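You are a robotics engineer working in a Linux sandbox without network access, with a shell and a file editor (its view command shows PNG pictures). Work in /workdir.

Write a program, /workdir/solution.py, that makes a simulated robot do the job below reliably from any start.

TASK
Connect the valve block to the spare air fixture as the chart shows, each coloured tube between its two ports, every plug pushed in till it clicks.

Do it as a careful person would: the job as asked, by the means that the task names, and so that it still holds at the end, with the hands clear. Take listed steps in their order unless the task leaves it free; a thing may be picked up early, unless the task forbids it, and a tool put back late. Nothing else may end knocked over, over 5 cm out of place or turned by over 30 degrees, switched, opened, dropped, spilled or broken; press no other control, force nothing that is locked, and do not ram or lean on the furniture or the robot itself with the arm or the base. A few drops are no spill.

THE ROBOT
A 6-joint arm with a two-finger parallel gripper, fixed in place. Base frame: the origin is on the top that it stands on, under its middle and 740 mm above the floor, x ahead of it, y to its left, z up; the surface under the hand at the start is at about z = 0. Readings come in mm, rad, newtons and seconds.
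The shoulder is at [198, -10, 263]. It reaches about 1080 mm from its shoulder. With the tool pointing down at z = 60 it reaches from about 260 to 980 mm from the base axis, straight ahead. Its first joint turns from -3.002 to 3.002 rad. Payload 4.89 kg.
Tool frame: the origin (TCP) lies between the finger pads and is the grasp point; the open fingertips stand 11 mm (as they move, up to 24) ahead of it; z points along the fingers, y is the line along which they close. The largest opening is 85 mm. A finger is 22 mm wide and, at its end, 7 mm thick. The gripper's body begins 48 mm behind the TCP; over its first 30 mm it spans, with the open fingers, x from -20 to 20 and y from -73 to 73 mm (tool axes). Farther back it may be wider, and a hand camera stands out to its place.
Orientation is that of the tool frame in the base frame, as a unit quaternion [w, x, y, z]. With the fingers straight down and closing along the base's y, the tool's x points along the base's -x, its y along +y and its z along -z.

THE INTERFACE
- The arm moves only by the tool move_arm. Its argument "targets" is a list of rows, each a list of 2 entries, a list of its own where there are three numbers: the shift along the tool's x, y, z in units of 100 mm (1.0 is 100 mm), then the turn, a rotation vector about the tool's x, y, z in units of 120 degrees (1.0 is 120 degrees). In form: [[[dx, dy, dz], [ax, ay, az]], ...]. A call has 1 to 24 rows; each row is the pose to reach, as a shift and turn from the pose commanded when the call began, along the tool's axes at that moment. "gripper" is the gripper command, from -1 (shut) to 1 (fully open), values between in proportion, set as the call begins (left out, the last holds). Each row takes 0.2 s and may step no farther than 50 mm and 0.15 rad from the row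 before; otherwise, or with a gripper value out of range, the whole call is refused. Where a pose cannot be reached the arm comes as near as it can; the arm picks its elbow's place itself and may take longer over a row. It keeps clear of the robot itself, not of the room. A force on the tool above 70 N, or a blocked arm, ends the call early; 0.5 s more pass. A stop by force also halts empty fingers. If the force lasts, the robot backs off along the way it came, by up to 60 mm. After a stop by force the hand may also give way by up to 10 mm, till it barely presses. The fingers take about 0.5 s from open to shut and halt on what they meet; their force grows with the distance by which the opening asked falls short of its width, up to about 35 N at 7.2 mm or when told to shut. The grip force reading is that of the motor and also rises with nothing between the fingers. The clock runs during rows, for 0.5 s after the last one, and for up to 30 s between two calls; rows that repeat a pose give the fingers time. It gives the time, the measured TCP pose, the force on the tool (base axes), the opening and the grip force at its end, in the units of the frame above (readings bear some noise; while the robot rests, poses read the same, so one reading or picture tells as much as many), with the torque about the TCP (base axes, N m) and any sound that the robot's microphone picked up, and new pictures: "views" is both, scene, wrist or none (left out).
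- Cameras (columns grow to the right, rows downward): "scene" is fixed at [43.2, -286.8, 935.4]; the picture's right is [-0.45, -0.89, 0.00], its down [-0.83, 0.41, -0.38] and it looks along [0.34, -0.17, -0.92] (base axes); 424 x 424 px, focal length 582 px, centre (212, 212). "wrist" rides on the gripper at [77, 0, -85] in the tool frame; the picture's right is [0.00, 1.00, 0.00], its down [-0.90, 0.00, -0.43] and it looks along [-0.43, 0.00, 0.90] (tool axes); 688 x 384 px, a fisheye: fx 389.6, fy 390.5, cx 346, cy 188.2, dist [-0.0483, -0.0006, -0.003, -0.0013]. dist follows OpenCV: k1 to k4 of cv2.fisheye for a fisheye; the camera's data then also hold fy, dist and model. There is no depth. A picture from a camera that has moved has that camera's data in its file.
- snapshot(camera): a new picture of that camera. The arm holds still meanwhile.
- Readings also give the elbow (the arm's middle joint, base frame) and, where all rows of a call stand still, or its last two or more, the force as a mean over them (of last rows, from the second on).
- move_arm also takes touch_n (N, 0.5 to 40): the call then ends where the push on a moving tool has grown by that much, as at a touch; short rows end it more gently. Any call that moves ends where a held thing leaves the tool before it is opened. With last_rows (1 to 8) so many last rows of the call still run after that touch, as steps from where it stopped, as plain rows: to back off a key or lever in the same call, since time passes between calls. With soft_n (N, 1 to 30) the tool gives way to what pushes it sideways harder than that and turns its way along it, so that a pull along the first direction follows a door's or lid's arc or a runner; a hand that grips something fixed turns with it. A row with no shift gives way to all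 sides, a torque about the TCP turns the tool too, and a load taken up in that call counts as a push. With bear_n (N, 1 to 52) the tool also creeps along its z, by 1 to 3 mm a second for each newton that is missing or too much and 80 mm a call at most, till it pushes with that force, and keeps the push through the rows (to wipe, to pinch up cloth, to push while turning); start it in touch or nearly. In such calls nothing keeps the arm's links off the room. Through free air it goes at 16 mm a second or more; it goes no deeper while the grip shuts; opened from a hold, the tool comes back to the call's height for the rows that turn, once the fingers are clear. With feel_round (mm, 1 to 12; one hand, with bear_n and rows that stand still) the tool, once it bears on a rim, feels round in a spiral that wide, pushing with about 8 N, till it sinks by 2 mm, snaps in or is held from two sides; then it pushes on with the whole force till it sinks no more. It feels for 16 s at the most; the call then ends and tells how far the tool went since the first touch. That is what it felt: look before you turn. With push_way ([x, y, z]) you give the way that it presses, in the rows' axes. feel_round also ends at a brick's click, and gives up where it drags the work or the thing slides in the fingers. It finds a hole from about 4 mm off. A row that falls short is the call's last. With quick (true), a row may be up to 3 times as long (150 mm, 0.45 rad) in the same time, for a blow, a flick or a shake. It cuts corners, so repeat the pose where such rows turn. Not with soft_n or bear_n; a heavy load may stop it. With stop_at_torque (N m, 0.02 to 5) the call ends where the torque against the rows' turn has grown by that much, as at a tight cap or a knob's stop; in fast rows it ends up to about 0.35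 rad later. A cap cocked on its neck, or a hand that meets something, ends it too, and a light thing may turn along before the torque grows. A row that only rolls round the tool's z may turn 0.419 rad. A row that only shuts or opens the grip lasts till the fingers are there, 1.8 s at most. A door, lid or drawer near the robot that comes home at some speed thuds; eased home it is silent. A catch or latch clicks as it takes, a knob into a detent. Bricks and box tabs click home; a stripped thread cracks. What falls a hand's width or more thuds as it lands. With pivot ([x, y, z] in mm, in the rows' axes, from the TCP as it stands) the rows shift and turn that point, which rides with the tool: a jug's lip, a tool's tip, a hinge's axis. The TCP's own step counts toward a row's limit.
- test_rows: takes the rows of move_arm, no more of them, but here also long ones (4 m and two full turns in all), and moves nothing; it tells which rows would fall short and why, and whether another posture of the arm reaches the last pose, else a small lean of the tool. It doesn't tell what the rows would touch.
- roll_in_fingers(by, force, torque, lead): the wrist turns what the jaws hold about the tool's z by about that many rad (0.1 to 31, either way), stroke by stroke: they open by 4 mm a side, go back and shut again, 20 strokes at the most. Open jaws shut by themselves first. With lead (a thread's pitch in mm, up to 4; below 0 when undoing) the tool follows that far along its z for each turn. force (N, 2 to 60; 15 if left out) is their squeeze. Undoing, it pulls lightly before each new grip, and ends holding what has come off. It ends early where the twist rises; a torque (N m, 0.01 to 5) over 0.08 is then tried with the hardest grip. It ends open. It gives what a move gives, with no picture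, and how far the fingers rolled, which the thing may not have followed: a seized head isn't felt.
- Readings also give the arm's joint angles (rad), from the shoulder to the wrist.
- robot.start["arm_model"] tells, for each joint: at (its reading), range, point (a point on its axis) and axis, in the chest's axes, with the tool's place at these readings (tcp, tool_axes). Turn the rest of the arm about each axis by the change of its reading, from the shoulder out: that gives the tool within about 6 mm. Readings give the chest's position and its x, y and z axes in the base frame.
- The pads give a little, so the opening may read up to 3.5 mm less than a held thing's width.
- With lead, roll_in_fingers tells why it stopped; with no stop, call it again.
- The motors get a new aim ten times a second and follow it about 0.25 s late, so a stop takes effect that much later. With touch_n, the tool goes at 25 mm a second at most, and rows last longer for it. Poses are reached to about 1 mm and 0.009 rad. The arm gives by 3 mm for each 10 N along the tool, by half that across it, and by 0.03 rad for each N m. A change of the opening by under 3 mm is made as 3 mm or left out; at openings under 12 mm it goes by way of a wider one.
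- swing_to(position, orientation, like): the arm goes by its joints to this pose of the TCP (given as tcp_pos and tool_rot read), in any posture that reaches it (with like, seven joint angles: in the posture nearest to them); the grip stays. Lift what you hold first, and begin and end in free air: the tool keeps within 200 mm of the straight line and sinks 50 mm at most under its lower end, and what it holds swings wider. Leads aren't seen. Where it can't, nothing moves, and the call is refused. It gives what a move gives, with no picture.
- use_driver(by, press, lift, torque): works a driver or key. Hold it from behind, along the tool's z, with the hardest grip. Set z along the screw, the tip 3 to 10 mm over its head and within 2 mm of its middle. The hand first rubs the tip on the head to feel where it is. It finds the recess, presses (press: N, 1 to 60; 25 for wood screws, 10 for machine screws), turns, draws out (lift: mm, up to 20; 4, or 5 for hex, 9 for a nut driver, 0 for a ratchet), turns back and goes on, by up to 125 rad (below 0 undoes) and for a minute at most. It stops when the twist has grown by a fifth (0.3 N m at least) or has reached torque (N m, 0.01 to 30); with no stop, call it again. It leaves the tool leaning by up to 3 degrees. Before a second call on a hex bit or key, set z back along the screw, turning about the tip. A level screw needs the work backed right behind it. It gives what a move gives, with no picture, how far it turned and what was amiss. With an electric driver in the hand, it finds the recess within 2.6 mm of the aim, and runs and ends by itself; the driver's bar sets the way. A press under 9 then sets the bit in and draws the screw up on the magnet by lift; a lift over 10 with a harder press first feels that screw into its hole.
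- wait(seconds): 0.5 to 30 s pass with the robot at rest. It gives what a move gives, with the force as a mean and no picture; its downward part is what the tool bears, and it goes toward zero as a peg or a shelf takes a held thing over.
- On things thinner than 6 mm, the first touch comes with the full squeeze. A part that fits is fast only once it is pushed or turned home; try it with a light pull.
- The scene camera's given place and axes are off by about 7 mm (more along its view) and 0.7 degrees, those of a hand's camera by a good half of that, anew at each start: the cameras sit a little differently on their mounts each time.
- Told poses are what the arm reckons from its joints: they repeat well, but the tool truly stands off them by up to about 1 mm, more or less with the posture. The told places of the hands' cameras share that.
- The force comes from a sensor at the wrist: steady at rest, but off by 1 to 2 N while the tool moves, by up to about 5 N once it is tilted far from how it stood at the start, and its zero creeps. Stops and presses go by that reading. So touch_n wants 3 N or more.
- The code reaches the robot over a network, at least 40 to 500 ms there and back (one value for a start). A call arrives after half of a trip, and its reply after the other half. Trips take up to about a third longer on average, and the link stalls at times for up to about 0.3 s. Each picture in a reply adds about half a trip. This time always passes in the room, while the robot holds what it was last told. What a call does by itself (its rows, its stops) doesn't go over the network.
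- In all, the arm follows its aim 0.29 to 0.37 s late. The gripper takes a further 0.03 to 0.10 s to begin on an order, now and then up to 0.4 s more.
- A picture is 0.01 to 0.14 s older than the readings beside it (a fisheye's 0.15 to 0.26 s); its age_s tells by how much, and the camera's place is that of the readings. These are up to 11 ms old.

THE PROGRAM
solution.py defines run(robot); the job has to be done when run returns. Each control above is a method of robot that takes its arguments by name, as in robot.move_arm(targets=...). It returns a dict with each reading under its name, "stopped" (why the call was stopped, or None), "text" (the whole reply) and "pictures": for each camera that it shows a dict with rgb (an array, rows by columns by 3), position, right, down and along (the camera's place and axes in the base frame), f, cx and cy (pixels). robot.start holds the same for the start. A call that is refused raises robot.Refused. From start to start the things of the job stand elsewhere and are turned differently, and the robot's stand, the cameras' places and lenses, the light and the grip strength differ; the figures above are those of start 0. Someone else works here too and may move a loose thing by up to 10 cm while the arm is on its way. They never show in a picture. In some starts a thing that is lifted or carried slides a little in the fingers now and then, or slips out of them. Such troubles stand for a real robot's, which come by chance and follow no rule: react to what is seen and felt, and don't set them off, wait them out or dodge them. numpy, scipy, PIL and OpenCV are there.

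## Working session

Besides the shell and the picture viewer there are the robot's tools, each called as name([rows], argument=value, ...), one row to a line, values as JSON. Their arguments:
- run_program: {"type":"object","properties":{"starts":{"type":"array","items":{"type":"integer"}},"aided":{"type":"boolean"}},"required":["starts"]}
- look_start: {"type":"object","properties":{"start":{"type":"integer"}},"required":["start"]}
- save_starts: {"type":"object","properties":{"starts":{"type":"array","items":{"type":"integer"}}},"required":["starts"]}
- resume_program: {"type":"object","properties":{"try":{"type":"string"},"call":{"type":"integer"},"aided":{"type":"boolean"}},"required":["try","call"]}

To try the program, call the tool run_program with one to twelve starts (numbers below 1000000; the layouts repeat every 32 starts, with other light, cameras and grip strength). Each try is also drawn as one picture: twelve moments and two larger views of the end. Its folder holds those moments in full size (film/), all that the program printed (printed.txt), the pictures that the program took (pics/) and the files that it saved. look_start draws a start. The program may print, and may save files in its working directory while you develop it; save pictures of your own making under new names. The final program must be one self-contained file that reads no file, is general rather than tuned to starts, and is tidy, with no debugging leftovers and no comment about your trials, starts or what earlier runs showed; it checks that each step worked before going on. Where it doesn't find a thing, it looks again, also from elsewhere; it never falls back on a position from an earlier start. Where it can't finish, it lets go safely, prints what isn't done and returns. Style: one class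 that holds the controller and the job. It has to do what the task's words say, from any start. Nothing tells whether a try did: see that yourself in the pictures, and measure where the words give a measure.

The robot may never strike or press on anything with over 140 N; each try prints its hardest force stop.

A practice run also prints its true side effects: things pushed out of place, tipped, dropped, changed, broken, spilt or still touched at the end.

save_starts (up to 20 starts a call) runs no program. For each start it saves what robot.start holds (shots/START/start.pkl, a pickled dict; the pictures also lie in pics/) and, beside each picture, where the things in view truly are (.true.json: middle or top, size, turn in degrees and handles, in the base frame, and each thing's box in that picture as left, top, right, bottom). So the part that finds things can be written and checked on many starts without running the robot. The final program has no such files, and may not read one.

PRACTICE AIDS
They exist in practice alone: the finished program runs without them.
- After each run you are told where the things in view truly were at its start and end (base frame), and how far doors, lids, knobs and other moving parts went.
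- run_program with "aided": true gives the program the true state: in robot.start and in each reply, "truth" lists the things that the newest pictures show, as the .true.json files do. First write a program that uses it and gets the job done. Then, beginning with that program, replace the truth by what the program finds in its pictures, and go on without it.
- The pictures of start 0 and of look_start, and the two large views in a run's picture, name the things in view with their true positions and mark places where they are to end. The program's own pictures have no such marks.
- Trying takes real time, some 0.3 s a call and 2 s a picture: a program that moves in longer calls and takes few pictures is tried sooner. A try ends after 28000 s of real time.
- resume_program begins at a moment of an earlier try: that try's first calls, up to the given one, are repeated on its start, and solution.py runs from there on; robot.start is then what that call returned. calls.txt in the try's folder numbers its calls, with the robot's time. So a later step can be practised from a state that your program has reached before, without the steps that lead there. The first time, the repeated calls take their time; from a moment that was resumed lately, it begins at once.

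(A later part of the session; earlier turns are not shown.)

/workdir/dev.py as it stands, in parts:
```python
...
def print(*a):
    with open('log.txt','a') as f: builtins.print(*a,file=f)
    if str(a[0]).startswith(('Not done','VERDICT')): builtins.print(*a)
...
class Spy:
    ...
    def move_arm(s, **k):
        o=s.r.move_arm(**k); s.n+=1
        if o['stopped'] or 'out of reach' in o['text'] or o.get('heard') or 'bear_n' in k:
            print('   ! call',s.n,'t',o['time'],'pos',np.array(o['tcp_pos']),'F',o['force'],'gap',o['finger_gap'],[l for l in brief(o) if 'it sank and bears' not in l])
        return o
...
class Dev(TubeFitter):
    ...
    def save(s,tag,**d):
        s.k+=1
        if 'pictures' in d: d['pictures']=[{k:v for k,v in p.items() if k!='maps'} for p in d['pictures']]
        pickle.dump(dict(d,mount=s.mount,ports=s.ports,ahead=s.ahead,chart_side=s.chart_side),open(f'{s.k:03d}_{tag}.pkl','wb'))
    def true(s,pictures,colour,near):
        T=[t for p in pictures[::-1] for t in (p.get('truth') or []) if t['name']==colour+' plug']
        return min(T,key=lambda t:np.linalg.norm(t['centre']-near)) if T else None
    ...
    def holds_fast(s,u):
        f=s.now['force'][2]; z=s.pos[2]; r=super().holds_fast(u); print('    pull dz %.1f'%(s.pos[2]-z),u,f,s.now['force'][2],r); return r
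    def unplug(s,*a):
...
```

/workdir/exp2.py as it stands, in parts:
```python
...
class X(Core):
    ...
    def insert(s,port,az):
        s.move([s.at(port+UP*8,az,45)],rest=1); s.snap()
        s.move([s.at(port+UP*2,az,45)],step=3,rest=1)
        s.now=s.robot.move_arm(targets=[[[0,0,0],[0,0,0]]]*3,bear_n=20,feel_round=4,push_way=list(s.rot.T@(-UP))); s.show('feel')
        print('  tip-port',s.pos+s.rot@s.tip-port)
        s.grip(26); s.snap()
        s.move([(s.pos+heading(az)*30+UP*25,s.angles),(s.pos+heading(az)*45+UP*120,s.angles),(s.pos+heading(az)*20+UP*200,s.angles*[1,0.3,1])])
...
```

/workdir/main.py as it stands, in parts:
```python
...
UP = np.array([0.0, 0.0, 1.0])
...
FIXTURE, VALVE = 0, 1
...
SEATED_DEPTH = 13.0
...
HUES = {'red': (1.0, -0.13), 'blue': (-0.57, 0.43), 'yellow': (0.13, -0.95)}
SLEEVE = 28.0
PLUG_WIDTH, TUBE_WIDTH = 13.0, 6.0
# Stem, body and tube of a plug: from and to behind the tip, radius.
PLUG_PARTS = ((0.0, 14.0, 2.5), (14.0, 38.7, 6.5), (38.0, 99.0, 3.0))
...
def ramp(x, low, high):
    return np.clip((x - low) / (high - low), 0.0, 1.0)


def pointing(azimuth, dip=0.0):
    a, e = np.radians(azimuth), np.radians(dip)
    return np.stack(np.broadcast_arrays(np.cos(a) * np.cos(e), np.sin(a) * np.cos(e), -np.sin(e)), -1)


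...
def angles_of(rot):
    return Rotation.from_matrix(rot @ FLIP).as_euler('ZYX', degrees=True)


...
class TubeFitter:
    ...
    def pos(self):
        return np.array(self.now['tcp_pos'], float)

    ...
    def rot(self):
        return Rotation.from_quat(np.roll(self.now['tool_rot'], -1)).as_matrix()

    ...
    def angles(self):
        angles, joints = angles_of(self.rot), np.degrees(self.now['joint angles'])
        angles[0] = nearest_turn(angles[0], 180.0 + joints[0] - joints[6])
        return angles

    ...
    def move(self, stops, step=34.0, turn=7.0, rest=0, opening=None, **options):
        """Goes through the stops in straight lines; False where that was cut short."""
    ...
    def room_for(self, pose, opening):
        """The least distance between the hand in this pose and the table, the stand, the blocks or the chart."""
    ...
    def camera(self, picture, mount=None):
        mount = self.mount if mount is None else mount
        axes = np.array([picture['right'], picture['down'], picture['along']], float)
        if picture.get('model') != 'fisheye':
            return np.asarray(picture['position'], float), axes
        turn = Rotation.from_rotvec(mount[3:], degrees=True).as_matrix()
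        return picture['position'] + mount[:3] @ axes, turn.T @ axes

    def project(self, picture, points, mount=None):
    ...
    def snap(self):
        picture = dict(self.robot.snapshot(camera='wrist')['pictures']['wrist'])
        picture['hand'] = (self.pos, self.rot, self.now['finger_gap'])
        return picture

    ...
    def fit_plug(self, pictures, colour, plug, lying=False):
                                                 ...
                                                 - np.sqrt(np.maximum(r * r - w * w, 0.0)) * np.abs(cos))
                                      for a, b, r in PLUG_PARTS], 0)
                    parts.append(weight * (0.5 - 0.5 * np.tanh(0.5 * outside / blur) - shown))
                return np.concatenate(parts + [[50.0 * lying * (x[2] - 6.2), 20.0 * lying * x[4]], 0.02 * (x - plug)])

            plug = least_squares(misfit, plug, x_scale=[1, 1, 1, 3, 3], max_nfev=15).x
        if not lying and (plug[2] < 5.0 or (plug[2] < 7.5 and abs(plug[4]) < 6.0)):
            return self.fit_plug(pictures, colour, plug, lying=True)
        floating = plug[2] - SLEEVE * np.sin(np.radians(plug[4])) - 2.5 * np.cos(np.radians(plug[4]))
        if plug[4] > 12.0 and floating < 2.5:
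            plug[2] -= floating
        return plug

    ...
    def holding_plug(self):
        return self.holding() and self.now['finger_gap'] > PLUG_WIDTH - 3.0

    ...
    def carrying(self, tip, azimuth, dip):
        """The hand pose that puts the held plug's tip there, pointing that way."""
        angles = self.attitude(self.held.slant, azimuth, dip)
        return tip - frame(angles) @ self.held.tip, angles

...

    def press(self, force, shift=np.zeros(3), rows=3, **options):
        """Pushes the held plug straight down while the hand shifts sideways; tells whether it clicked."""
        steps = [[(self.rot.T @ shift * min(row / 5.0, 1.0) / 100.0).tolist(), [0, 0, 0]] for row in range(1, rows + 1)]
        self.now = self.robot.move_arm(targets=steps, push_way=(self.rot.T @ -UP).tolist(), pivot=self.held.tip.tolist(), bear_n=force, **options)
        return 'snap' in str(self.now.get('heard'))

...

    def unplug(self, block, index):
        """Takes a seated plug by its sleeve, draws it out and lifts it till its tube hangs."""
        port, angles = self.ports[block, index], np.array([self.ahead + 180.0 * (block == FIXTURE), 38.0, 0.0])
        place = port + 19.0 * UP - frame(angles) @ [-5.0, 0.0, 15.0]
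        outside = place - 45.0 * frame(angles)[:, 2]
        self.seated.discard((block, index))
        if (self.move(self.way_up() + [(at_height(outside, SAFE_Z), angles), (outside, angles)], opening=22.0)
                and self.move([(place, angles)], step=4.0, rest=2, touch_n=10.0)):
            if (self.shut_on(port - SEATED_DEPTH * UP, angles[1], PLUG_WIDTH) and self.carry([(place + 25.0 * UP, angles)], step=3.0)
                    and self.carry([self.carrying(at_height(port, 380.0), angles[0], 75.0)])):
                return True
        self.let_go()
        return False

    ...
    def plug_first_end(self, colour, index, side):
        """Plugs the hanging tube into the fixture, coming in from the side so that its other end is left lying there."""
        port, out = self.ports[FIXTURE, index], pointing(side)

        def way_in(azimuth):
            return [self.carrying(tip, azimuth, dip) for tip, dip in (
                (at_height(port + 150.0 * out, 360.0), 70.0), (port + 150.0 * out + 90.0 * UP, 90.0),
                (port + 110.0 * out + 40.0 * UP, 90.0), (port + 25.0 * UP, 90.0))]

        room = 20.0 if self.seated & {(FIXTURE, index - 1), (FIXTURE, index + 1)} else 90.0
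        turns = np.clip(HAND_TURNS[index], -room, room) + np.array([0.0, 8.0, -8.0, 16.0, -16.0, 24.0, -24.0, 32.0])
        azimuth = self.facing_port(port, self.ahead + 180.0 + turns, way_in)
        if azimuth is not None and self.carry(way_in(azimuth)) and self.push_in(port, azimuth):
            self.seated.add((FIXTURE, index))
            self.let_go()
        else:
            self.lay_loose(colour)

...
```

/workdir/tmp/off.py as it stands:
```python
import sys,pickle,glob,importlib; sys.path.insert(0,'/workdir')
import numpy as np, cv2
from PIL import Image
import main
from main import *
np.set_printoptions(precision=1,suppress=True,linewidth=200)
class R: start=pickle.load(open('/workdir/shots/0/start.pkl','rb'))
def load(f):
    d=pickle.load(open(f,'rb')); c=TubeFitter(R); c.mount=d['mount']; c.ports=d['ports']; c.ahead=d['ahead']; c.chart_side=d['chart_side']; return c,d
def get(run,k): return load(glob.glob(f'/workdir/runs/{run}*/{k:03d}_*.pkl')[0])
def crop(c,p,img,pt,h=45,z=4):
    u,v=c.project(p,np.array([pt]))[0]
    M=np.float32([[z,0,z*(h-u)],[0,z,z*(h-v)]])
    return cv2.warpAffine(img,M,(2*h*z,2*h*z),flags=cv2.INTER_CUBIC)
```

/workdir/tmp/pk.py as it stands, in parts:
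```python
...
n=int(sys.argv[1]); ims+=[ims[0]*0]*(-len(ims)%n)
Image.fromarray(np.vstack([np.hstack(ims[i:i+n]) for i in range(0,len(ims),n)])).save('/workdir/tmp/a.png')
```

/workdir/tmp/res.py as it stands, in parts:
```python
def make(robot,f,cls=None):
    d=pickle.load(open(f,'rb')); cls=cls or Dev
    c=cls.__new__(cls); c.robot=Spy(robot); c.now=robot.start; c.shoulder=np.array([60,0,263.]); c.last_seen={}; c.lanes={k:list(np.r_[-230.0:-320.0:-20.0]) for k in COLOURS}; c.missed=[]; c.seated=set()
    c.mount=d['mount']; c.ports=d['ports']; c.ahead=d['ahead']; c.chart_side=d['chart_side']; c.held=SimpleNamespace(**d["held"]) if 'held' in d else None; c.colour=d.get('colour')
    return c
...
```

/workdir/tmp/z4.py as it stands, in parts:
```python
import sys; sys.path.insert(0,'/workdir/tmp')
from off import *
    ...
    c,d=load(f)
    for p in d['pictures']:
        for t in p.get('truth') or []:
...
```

View /workdir/runs/042_start18/film.png

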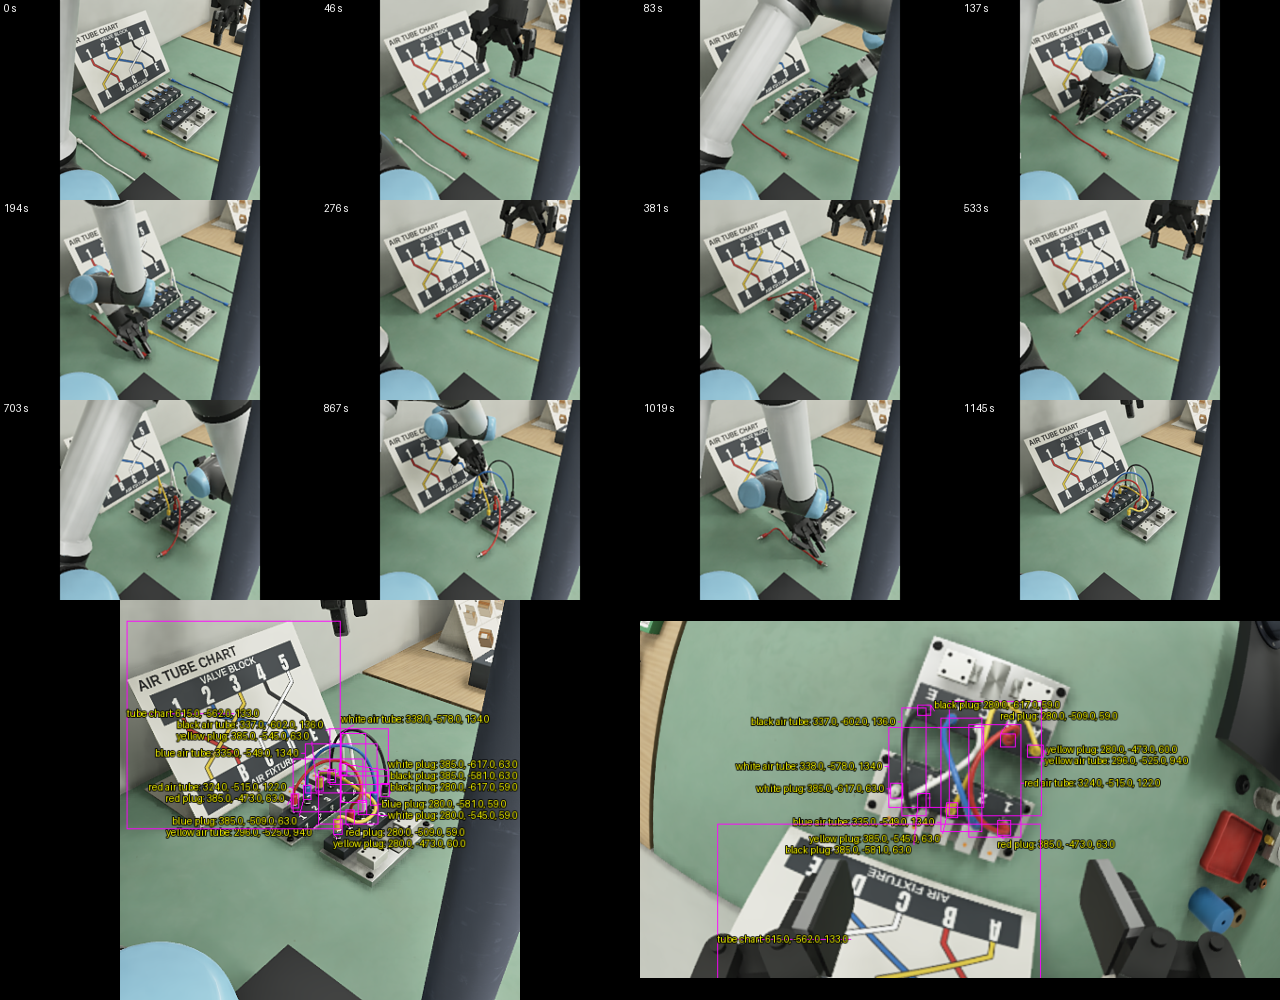

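```bash
cd /workdir && cat > tmp/z5.py <<'E'
import sys; sys.path.insert(0,'/workdir/tmp')
from off import *
ims=[]
for f in sorted(glob.glob('/workdir/runs/042*/*_hand.pkl')):
    c,d=load(f); p=d['pictures'][0]; pos,rot,gap=p['hand']; h=d['held']
    if h['slant']<40 : continue
    tip=pos+rot@h['tip']; T=[t for t in p['truth'] if t['name']==d['colour']+' plug' and np.linalg.norm(t['centre']-tip)<40]
    U=[t for t in p['truth'] if t['name']==d['colour']+' air tube']
    az=angles_of(rot)[0]; B=np.array([pointing(az),pointing(az+90),UP])
    bad=not T or T[0].get('tilt',0)>=3
    if bad or len(ims)<1:
        top=U and min(U[0]['corners'],key=lambda k:np.linalg.norm(k-tip-[0,0,40]))
        print(f.split('/')[-2],p['n'],d['colour'],'gap',gap,T and (T[0].get('tilt'),B@(T[0]['centre']-tip-[0,0,20])),'top',U and B@(top-tip-[0,0,40]))
        im=crop(c,p,p['rgb'],tip+[0,0,10],h=50,z=2); u=c.project(p,np.array([tip,tip+[0,0,10]])); v=((u[0]-u[1]+50)*2).astype(int); cv2.circle(im,(int(v[0]),int(v[1])),2,(255,0,255),-1)
        cv2.putText(im,'%s %d'%(f.split('/')[-2][9:],p['n']),(3,14),0,0.5,(255,0,255),1); ims.append(im)
ims+=[ims[0]*0]*(-len(ims)%7)
Image.fromarray(np.vstack([np.hstack(ims[i:i+7]) for i in range(0,len(ims),7)])).save('/workdir/tmp/a.png')
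E
python3 tmp/z5.py
```

```text
042_start11 45 white gap 13.9 (8, array([ 1.9,  0.3, -1.6])) top [-0.9  0.5 -2.6]
042_start11 169 yellow gap 13.9 (4, array([ 0.9,  0.1, -1. ])) top [-0.   0.4 -2. ]
042_start11 232 blue gap 13.9 (3, array([1.3, 0.3, 0.1])) top [ 0.4  0.  -0.9]
042_start11 352 black gap 13.9 (3, array([0.3, 0.1, 0.1])) top [ 0.3  0.1 -0.9]
042_start14 43 white gap 14.0 (3, array([-0.1, -0.9,  0.3])) top [-0.8 -0.1 -0.7]
042_start14 103 red gap 14.0 (7, array([ 1.8, -0.6,  0.5])) top [-0.4 -0.9 -0.5]
042_start14 179 yellow gap 14.0 (3, array([ 0.2, -0.7, -1.2])) top [-0.8 -0.5 -2.2]
042_start18 120 red gap 14.1 (7, array([ 0.5, -0.3,  0.1])) top [-1.4  0.4 -0.9]
042_start18 608 red gap 12.0 (103, array([-0.3, -0.1, -5.1])) top [-18.1  -2.1 -29.1]
042_start19 45 white gap 14.0 (5, array([ 0.5, -0. , -0.4])) top [-0.9  0.1 -1.4]
```

View /workdir/tmp/a.png

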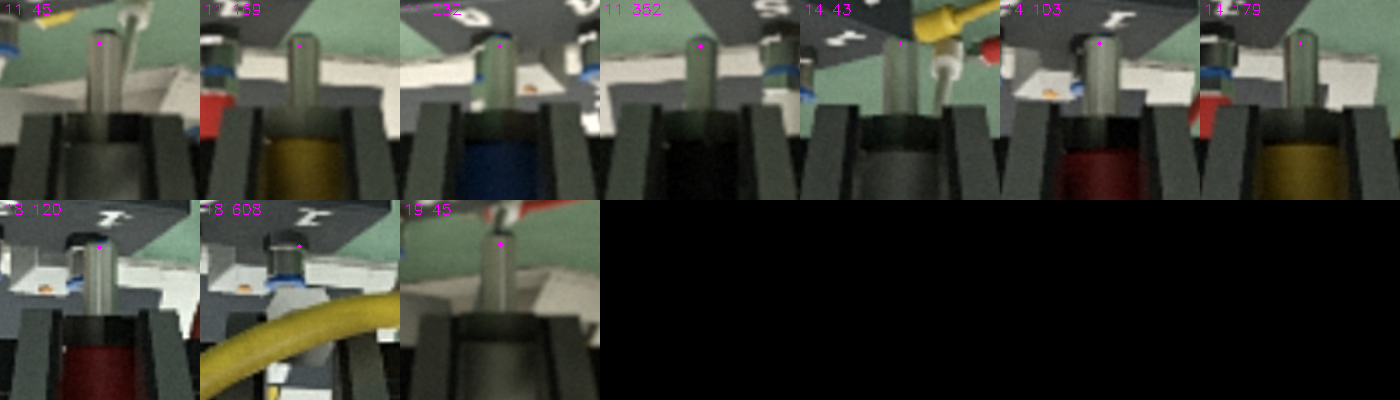

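```bash
cd /workdir && python3 - <<'E'
s=open('main.py').read()
def rep(a,b,n=1):
    global s
    assert s.count(a)==n,(a,s.count(a))
    s=s.replace(a,b)
def between(a,b,new):
    global s
    i=s.index(a); j=s.index(b,i); s=s[:i]+new+s[j:]
rep("""        floating = plug[2] - SLEEVE""","""        # The bend of the tube behind a plug that slopes down makes its outline look steeper than it is.
        plug[4] -= 3.0 * ramp(plug[4], 10.0, 25.0)
        floating = plug[2] - SLEEVE""")
between("    def press(self","    def unplug",'''    def allow_for_turn(self, turn):
        """Reckons with the held plug having turned about its sleeve, the tip towards the camera."""
        self.held.tip += SLEEVE * (pointing(0.0, self.held.slant + turn - 90.0) - pointing(0.0, self.held.slant - 90.0))
        self.held.slant += turn

    def press(self, force, lean=0.0, shift=np.zeros(3), rows=3, **options):
        """Pushes the held plug straight down while the hand leans about its tip and shifts; tells whether it clicked."""
        stroke = np.array([self.rot.T @ shift / 100.0, [0.0, -lean / 120.0, 0.0]])
        self.now = self.robot.move_arm(targets=[(stroke * min(row / 5.0, 1.0)).tolist() for row in range(1, rows + 1)], bear_n=force,
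                                       push_way=(self.rot.T @ -UP).tolist(), pivot=self.held.tip.tolist(), **options)
        return 'snap' in str(self.now.get('heard'))

    def rock(self, port, unloaded):
        """Pushes on while leaning the hand to and fro and easing it sideways, which frees a plug that is cocked in its bore."""
        for force, lean in ((19.0, 3.5), (19.0, 3.5), (21.0, -3.5), (23.0, -6.0), (28.0, 4.0), (34.0, 3.0)):
            if not self.holding_plug() or self.tip[2] < port[2] - SEATED_DEPTH - 2.0:
                break
            if self.press(force, lean, np.clip((self.now['force'] - unloaded) * [0.15, 0.15, 0.0], -1.5, 1.5), rows=7):
                return True
        return False

    def holds_fast(self, unloaded):
        """Tries the plug with a light pull, given what the force sensor reads with the plug free."""
        for step in (1.6, 1.0, 1.0, 1.0, 1.0):
            self.move([(self.pos + step * UP, self.angles)], rest=3)
            if unloaded[2] - self.now['force'][2] > 3.0:
                return True
        return False

    def push_in(self, port, azimuth):
        """Feels the held plug into the port and pushes till it clicks; gives up where the plug has slid in the fingers."""
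        back = pointing(azimuth)
        aim, spiral = port - back, 4.0
        for _ in range(4):
            if not self.holding_plug() or not self.move([self.carrying(aim + 10.0 * UP, azimuth, 90.0)], step=5.0, rest=2, touch_n=6.0):
                return False
            unloaded = np.array(self.now['force'])
            self.move([self.carrying(aim + 1.5 * UP, azimuth, 90.0)], step=3.0, rest=1, touch_n=5.0)
            if self.tip[2] > port[2] + 6.0:
                return False
            clicked = self.press(FEEL, feel_round=spiral)
            went = np.array(self.now.get('the tool went since the first touch', np.zeros(3)), float)
            slid, sank, depth = np.linalg.norm(went[:2]), -went[2], port[2] - self.tip[2]
            beside = sank > 12.0 and slid > 2.0
            if not clicked and depth > 4.0 and not beside:
                clicked = self.rock(port, unloaded)
            if clicked and (not self.holding_plug() or self.holds_fast(unloaded)):
                return True
            if depth - sank > 11.0:
                return False
            if beside:
                # The tip has dropped off the collar's rim, so the bore lies a collar's radius back.
                error = went * [1, 1, 0] * (max(7.5 / slid, 1.0) - 1.0)
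                turn = np.clip(np.degrees(error @ back / SLEEVE), 0.0, 5.0)
                self.allow_for_turn(turn)
                aim = aim - error + SLEEVE * np.radians(turn) * back
            elif depth <= 4.0:
                spiral = 7.0
            self.move([(self.pos + max(port[2] + 10.0 - self.tip[2], 5.0) * UP, self.angles)], step=3.0)
        return False

''')
rep("SLEEVE = 28.0\n","SLEEVE = 28.0\nFEEL = 20.0\n")
rep("""        port, out = self.ports[FIXTURE, index], pointing(side)
""","""        port, out = self.ports[FIXTURE, index], pointing(side)
        self.allow_for_turn(2.0)
""")
open('main.py','w').write(s)
d=open('dev.py').read()
d=d.replace("print('    pull dz %.1f'%(s.pos[2]-z),u,f,","print('    pull dz %.1f'%(s.pos[2]-z),u[2],f,")
open('dev.py','w').write(d)
E
cat > tmp/e9.py <<'E'

import glob
class X(Dev):
    def press(s,force,lean=0.,*a,**k):
        r=super().press(force,lean,*a,**k); p=s.snap(); t=s.true([p],s.colour,s.tip); B=np.array([s.back,np.cross(UP,s.back),UP])
        builtins.print(' press',force,lean,'tip',B@(s.tip-s.port),'lean %.1f'%s.angles[1],'true',t and (B@(t['centre']-s.port),t.get('tilt')),'F',B@s.now['force'],s.now['finger_gap'],s.now.get('heard'),B@s.now.get('the tool went since the first touch',np.zeros(3)))
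        return r
def run(robot):
    global FEEL
    k=int(open('/workdir/tmp/k').read()); open('/workdir/tmp/k','w').write(str(k+1))
    name,n,FEEL=eval(open('/workdir/tmp/variants').read())[k]
    f=[f for f in sorted(glob.glob(f'/workdir/runs/{name}/*_hand.pkl')) if pickle.load(open(f,'rb'))['pictures'][0]['n']==n][0]
    c=make(robot,f,X); az=round(c.angles[0]); c.back=pointing(az)
    c.port=min(c.ports.reshape(-1,3),key=lambda p:np.linalg.norm(p-c.tip))
    c.allow_for_turn(2.0 if c.held.slant>40 else 3.0)
    builtins.print(name,n,FEEL,TubeFitter.push_in(c,c.port,az),c.now['force'])
E
echo 0 > tmp/k; echo "[('042_start11',45,20.),('042_start14',103,20.),('042_start18',120,20.),('042_start19',45,20.)]" > tmp/variants; cat main.py dev.py tmp/res.py tmp/e9.py > solution.py
python3 - <<'E'
import sys; sys.path.insert(0,'/workdir/tmp')
from off import *
c,d=get('042_start18',10); 
for lean in (35,40,45,50,55):
    c.held=SimpleNamespace(tip=np.array([11.2,0,38.4]),slant=lean); print(lean,[round(c.room_for(c.carrying(c.ports[1,i]+[0,0,10],az,90.),14.),1) for i,az in ((2,0),(0,15))])
E
```

```text
35 [-0.9, -0.6]
40 [0.1, -0.4]
45 [1.0, -0.1]
50 [-11.7, -5.3]
55 [-35.9, -29.0]
```

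resume_program(try="042_start11", call=45, aided=true)

```text
start 11: the program ran to its end; ended at 195 s after 41 calls; force stops 0; side effects: white tube a is still touched; picture: runs/043_start11/film.png
truly, at the start (base frame, mm): red air tube middle [233.0, -292.0, 4.0]; red plug middle [377.0, -292.0, 6.0], turned -89.0 degrees; red plug middle [89.0, -297.0, 6.0], turned -89.0 degrees; blue air tube middle [226.0, -737.0, 4.0]; blue plug middle [363.0, -693.0, 6.0], turned -73.0 degrees; blue plug middle [88.0, -778.0, 6.0], turned -73.0 degrees; yellow air tube middle [337.0, -357.0, 4.0]; yellow plug middle [481.0, -355.0, 6.0], turned -88.0 degrees; yellow plug middle [193.0, -364.0, 6.0], turned -88.0 degrees; black air tube middle [369.0, -817.0, 4.0]; black plug middle [511.0, -807.0, 6.0], turned -98.0 degrees; black plug middle [231.0, -855.0, 6.0], turned -68.0 degrees; white air tube middle [257.0, -219.0, 4.0]; white plug middle [397.0, -184.0, 6.0], turned -75.0 degrees; white plug middle [118.0, -258.0, 6.0], turned -75.0 degrees; tube chart middle [615.0, -548.0, 133.0], turned -91.0 degrees
truly, at the end (base frame, mm): red air tube middle [233.0, -292.0, 4.0]; red plug middle [377.0, -292.0, 6.0], turned -89.0 degrees; red plug middle [89.0, -297.0, 6.0], turned -89.0 degrees; blue air tube middle [226.0, -737.0, 4.0]; blue plug middle [363.0, -693.0, 6.0], turned -73.0 degrees; blue plug middle [88.0, -778.0, 6.0], turned -73.0 degrees; yellow air tube middle [337.0, -358.0, 4.0]; yellow plug middle [481.0, -355.0, 6.0], turned -86.0 degrees; yellow plug middle [193.0, -364.0, 6.0], turned -88.0 degrees; black air tube middle [369.0, -817.0, 4.0]; black plug middle [511.0, -807.0, 6.0], turned -98.0 degrees; black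 plug middle [231.0, -855.0, 6.0], turned -68.0 degrees; white air tube middle [346.0, -468.0, 82.0]; white plug middle [280.0, -545.0, 59.0], turned 131.0 degrees; white plug middle [409.0, -366.0, 15.0], turned 148.0 degrees; tube chart middle [615.0, -548.0, 133.0], turned -91.0 degrees
 press 20.0 0.0 tip [-1.9  0.5 -7.7] lean 54.6 true (array([-1.3,  0.5, 11.4]), 3) F [-0.4 -1.3  0.5] 13.9 None [-1.   0.5 -9. ]
 press 19.0 3.5 tip [ -2.2   0.6 -12.6] lean 58.6 true (array([0.1, 0.4, 6.4]), 1) F [-2.6 -2.7 19.1] 13.9 snap [0. 0. 0.]
 press 20.0 0.0 tip [-1.5  0.7 -7.8] lean 54.7 true (array([-1.3,  0.5, 11.4]), 3) F [ 0.1 -1.2  0.5] 13.9 None [ 0.7 -0.  -5.4]
 press 19.0 3.5 tip [ -1.7   0.3 -12.8] lean 58.5 true (array([0.1, 0.4, 6.4]), 1) F [-2.8 -2.9 18.6] 13.9 snap [0. 0. 0.]
 press 20.0 0.0 tip [-1.6  0.6 -8.7] lean 55.0 true (array([-0.7, -0.2, 10.4]), 2) F [ 0.1 -1.1  0.4] 13.9 None [ 0.4 -0.  -8.1]
 press 19.0 3.5 tip [ -2.    0.5 -12.6] lean 58.9 true (array([0.1, 0.4, 6.4]), 2) F [-3.5 -2.5 17.8] 13.9 snap [0. 0. 0.]
 press 20.0 0.0 tip [ -1.4   0.4 -12.7] lean 55.1 true (array([0.1, 0.4, 6.4]), 2) F [ 0.3 -1.3  0.5] 13.7 snap [  0.4   0.3 -12.6]
042_start11 45 20.0 True [-1.2, -0.3, -4.8]
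```

resume_program(try="042_start14", call=103, aided=true)

```text
start 14: the program ran to its end; ended at 297 s after 48 calls; force stops 0; side effects: red tube a is still touched; picture: runs/044_start14/film.png
truly, at the start (base frame, mm): red air tube middle [250.0, -338.0, 4.0]; red plug middle [394.0, -340.0, 6.0], turned -90.0 degrees; red plug middle [106.0, -341.0, 6.0], turned -90.0 degrees; blue air tube middle [235.0, -752.0, 4.0]; blue plug middle [377.0, -735.0, 6.0], turned -92.0 degrees; blue plug middle [93.0, -775.0, 6.0], turned -83.0 degrees; yellow air tube middle [255.0, -408.0, 4.0]; yellow plug middle [398.0, -386.0, 6.0], turned -80.0 degrees; yellow plug middle [114.0, -434.0, 6.0], turned -80.0 degrees; black air tube middle [265.0, -771.0, 7.0]; black plug middle [400.0, -821.0, 6.0], turned -111.0 degrees; black plug middle [136.0, -708.0, 6.0], turned -119.0 degrees; white air tube middle [444.0, -279.0, 4.0]; white plug middle [588.0, -270.0, 6.0], turned -86.0 degrees; white plug middle [301.0, -291.0, 6.0], turned -86.0 degrees; tube chart middle [612.0, -578.0, 133.0], turned -90.0 degrees
truly, at the end (base frame, mm): red air tube middle [365.0, -463.0, 88.0]; red plug middle [280.0, -509.0, 82.0], turned 102.0 degrees; red plug middle [442.0, -377.0, 12.0], turned 138.0 degrees; blue air tube middle [235.0, -752.0, 4.0]; blue plug middle [377.0, -735.0, 6.0], turned -92.0 degrees; blue plug middle [93.0, -775.0, 6.0], turned -83.0 degrees; yellow air tube middle [255.0, -408.0, 4.0]; yellow plug middle [398.0, -386.0, 6.0], turned -81.0 degrees; yellow plug middle [114.0, -434.0, 6.0], turned -80.0 degrees; black air tube middle [265.0, -771.0, 7.0]; black plug middle [400.0, -821.0, 6.0], turned -111.0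 degrees; black plug middle [136.0, -708.0, 6.0], turned -119.0 degrees; white air tube middle [337.0, -571.0, 133.0]; white plug middle [385.0, -617.0, 63.0], turned -135.0 degrees; white plug middle [280.0, -545.0, 59.0], turned -43.0 degrees; tube chart middle [612.0, -578.0, 133.0], turned -90.0 degrees
 press 20.0 0.0 tip [-2.5  0.6 -9.2] lean 48.1 true (array([-1.2, -0.1, 10.1]), 3) F [ 0.9  0.5 -1.2] 14.0 None [ 0.2  0.  -7.8]
 press 19.0 3.5 tip [ -3.3   0.5 -13.6] lean 52.0 true (array([-0.3, -0.5,  6.1]), 1) F [-1.5 -3.7 18.3] 14.0 snap [0. 0. 0.]
 press 20.0 0.0 tip [-2.7  0.7 -9.7] lean 47.9 true (array([-1.2, -0.1, 10.1]), 3) F [ 1.1  0.8 -1.5] 14.0 None [-0.5 -0.  -8.6]
 press 19.0 3.5 tip [ -2.9   0.6 -13.9] lean 51.7 true (array([-0.3, -0.5,  6.1]), 1) F [-1.3 -4.2 18. ] 14.0 snap [0. 0. 0.]
 press 20.0 0.0 tip [-2.6  0.4 -9.9] lean 48.1 true (array([-1.2, -0.1, 10.1]), 2) F [ 1.9  0.5 -1.4] 14.0 None [-0.2  0.1 -8.8]
 press 19.0 3.5 tip [ -2.9   0.  -13.7] lean 52.3 true (array([-0.3, -0.5,  6.1]), 2) F [-1.7 -2.9 19.1] 14.0 snap [0. 0. 0.]
 press 20.0 0.0 tip [-2.3  0.4 -9.7] lean 47.6 true (array([-1.2, -0.1, 10.1]), 3) F [ 1.4  1.2 -1.6] 14.0 None [ 0.2  0.2 -8.2]
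 press 19.0 3.5 tip [ -3.    0.4 -14.1] lean 52.0 true (array([-0.3, -0.5,  6.1]), 1) F [-2.4 -3.7 18.8] 14.0 snap [0. 0. 0.]
042_start14 103 20.0 False [-0.2, -0.8, -3.0]
```

resume_program(try="042_start18", call=120, aided=true)

```text
start 18: the program ran to its end; ended at 244 s after 16 calls; force stops 0; side effects: red tube b is still touched; picture: runs/045_start18/film.png
truly, at the start (base frame, mm): red air tube middle [385.0, -315.0, 4.0]; red plug middle [529.0, -320.0, 6.0], turned -91.0 degrees; red plug middle [241.0, -314.0, 6.0], turned -91.0 degrees; blue air tube middle [318.0, -721.0, 4.0]; blue plug middle [462.0, -717.0, 6.0], turned -89.0 degrees; blue plug middle [174.0, -720.0, 6.0], turned -89.0 degrees; yellow air tube middle [174.0, -427.0, 4.0]; yellow plug middle [316.0, -400.0, 6.0], turned -77.0 degrees; yellow plug middle [33.0, -455.0, 6.0], turned -80.0 degrees; black air tube middle [277.0, -815.0, 4.0]; black plug middle [421.0, -817.0, 6.0], turned -92.0 degrees; black plug middle [133.0, -809.0, 6.0], turned -92.0 degrees; white air tube middle [324.0, -218.0, 4.0]; white plug middle [468.0, -212.0, 6.0], turned -87.0 degrees; white plug middle [180.0, -227.0, 6.0], turned -87.0 degrees
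truly, at the end (base frame, mm): red air tube middle [357.0, -448.0, 84.0]; red plug middle [451.0, -377.0, 14.0], turned -48.0 degrees; red plug middle [280.0, -509.0, 59.0], turned -60.0 degrees; blue air tube middle [318.0, -721.0, 4.0]; blue plug middle [462.0, -717.0, 6.0], turned -89.0 degrees; blue plug middle [174.0, -720.0, 6.0], turned -89.0 degrees; yellow air tube middle [174.0, -427.0, 4.0]; yellow plug middle [316.0, -400.0, 6.0], turned -77.0 degrees; black air tube middle [277.0, -815.0, 4.0]; black plug middle [421.0, -817.0, 6.0], turned -92.0 degrees; white air tube middle [338.0, -572.0, 133.0]; white plug middle [280.0, -545.0, 59.0], turned 140.0 degrees; white plug middle [385.0, -617.0, 63.0], turned 55.0 degrees; tube chart middle [615.0, -562.0, 133.0], turned -90.0 degrees
 press 20.0 0.0 tip [ 2.3  0.  -9.6] lean 47.3 true (array([ 1.1,  0.4, 12.3]), 4) F [-0.  -0.4 -0.3] 14.1 None [ 2.6  0.  -9.2]
 press 19.0 3.5 tip [  0.3   0.4 -11.3] lean 51.9 true (array([ 1.1,  0.4, 12.3]), 5) F [-5.4 -4.9 19.2] 14.1 None [0. 0. 0.]
 press 19.0 3.5 tip [ -1.    0.2 -12. ] lean 55.1 true (array([ 1.1,  0.4, 12.3]), 5) F [-8.  -3.3 16.2] 14.1 None [0. 0. 0.]
 press 21.0 -3.5 tip [  0.3  -0.3 -16.6] lean 51.3 true (array([ 0.8, -0.5,  8.3]), 2) F [-3.5 -0.9 11.6] 14.1 None [0. 0. 0.]
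 press 20.0 0.0 tip [  1.2  -0.3 -19.2] lean 48.2 true (array([-0.2, -0.2,  6.3]), 1) F [ 0.2 -0.5 -0.1] 13.7 snap [  3.3  -0.6 -15. ]
042_start18 120 20.0 True [-0.5, 0.2, -5.5]
```

resume_program(try="042_start19", call=45, aided=true)

```text
start 19: the program ran to its end; ended at 96 s after 5 calls; force stops 0; side effects: white tube a is still touched; picture: runs/046_start19/film.png
truly, at the start (base frame, mm): red air tube middle [304.0, -325.0, 4.0]; red plug middle [448.0, -336.0, 6.0], turned -94.0 degrees; red plug middle [160.0, -317.0, 6.0], turned -94.0 degrees; blue air tube middle [346.0, -750.0, 6.0]; blue plug middle [475.0, -686.0, 6.0], turned -65.0 degrees; blue plug middle [218.0, -816.0, 7.0], turned -60.0 degrees; yellow air tube middle [238.0, -418.0, 4.0]; yellow plug middle [380.0, -398.0, 6.0], turned -82.0 degrees; yellow plug middle [102.0, -462.0, 6.0], turned -65.0 degrees; black air tube middle [214.0, -792.0, 4.0]; black plug middle [356.0, -769.0, 6.0], turned -80.0 degrees; black plug middle [71.0, -811.0, 6.0], turned -81.0 degrees; white air tube middle [304.0, -238.0, 4.0]; white plug middle [448.0, -247.0, 6.0], turned -93.0 degrees; white plug middle [160.0, -234.0, 6.0], turned -93.0 degrees; tube chart middle [621.0, -532.0, 133.0], turned -91.0 degrees
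truly, at the end (base frame, mm): red air tube middle [304.0, -325.0, 4.0]; red plug middle [160.0, -317.0, 6.0], turned -94.0 degrees; blue air tube middle [346.0, -750.0, 6.0]; blue plug middle [475.0, -686.0, 6.0], turned -65.0 degrees; blue plug middle [218.0, -816.0, 7.0], turned -60.0 degrees; yellow air tube middle [238.0, -418.0, 4.0]; yellow plug middle [102.0, -462.0, 6.0], turned -65.0 degrees; black air tube middle [214.0, -792.0, 4.0]; black plug middle [356.0, -769.0, 6.0], turned -80.0 degrees; black plug middle [71.0, -811.0, 6.0], turned -81.0 degrees; white air tube middle [350.0, -472.0, 75.0]; white plug middle [280.0, -545.0, 59.0], turned 142.0 degrees; tube chart middle [621.0, -532.0, 133.0], turned -91.0 degrees
 press 20.0 0.0 tip [ -2.   -0.6 -12.7] lean 54.9 true (array([-1.5, -0.1,  6.6]), 1) F [-0.4 -0.1  0.7] 14.0 snap [ -0.3  -0.5 -12.7]
042_start19 45 20.0 True [-0.2, 0.3, -4.2]
```

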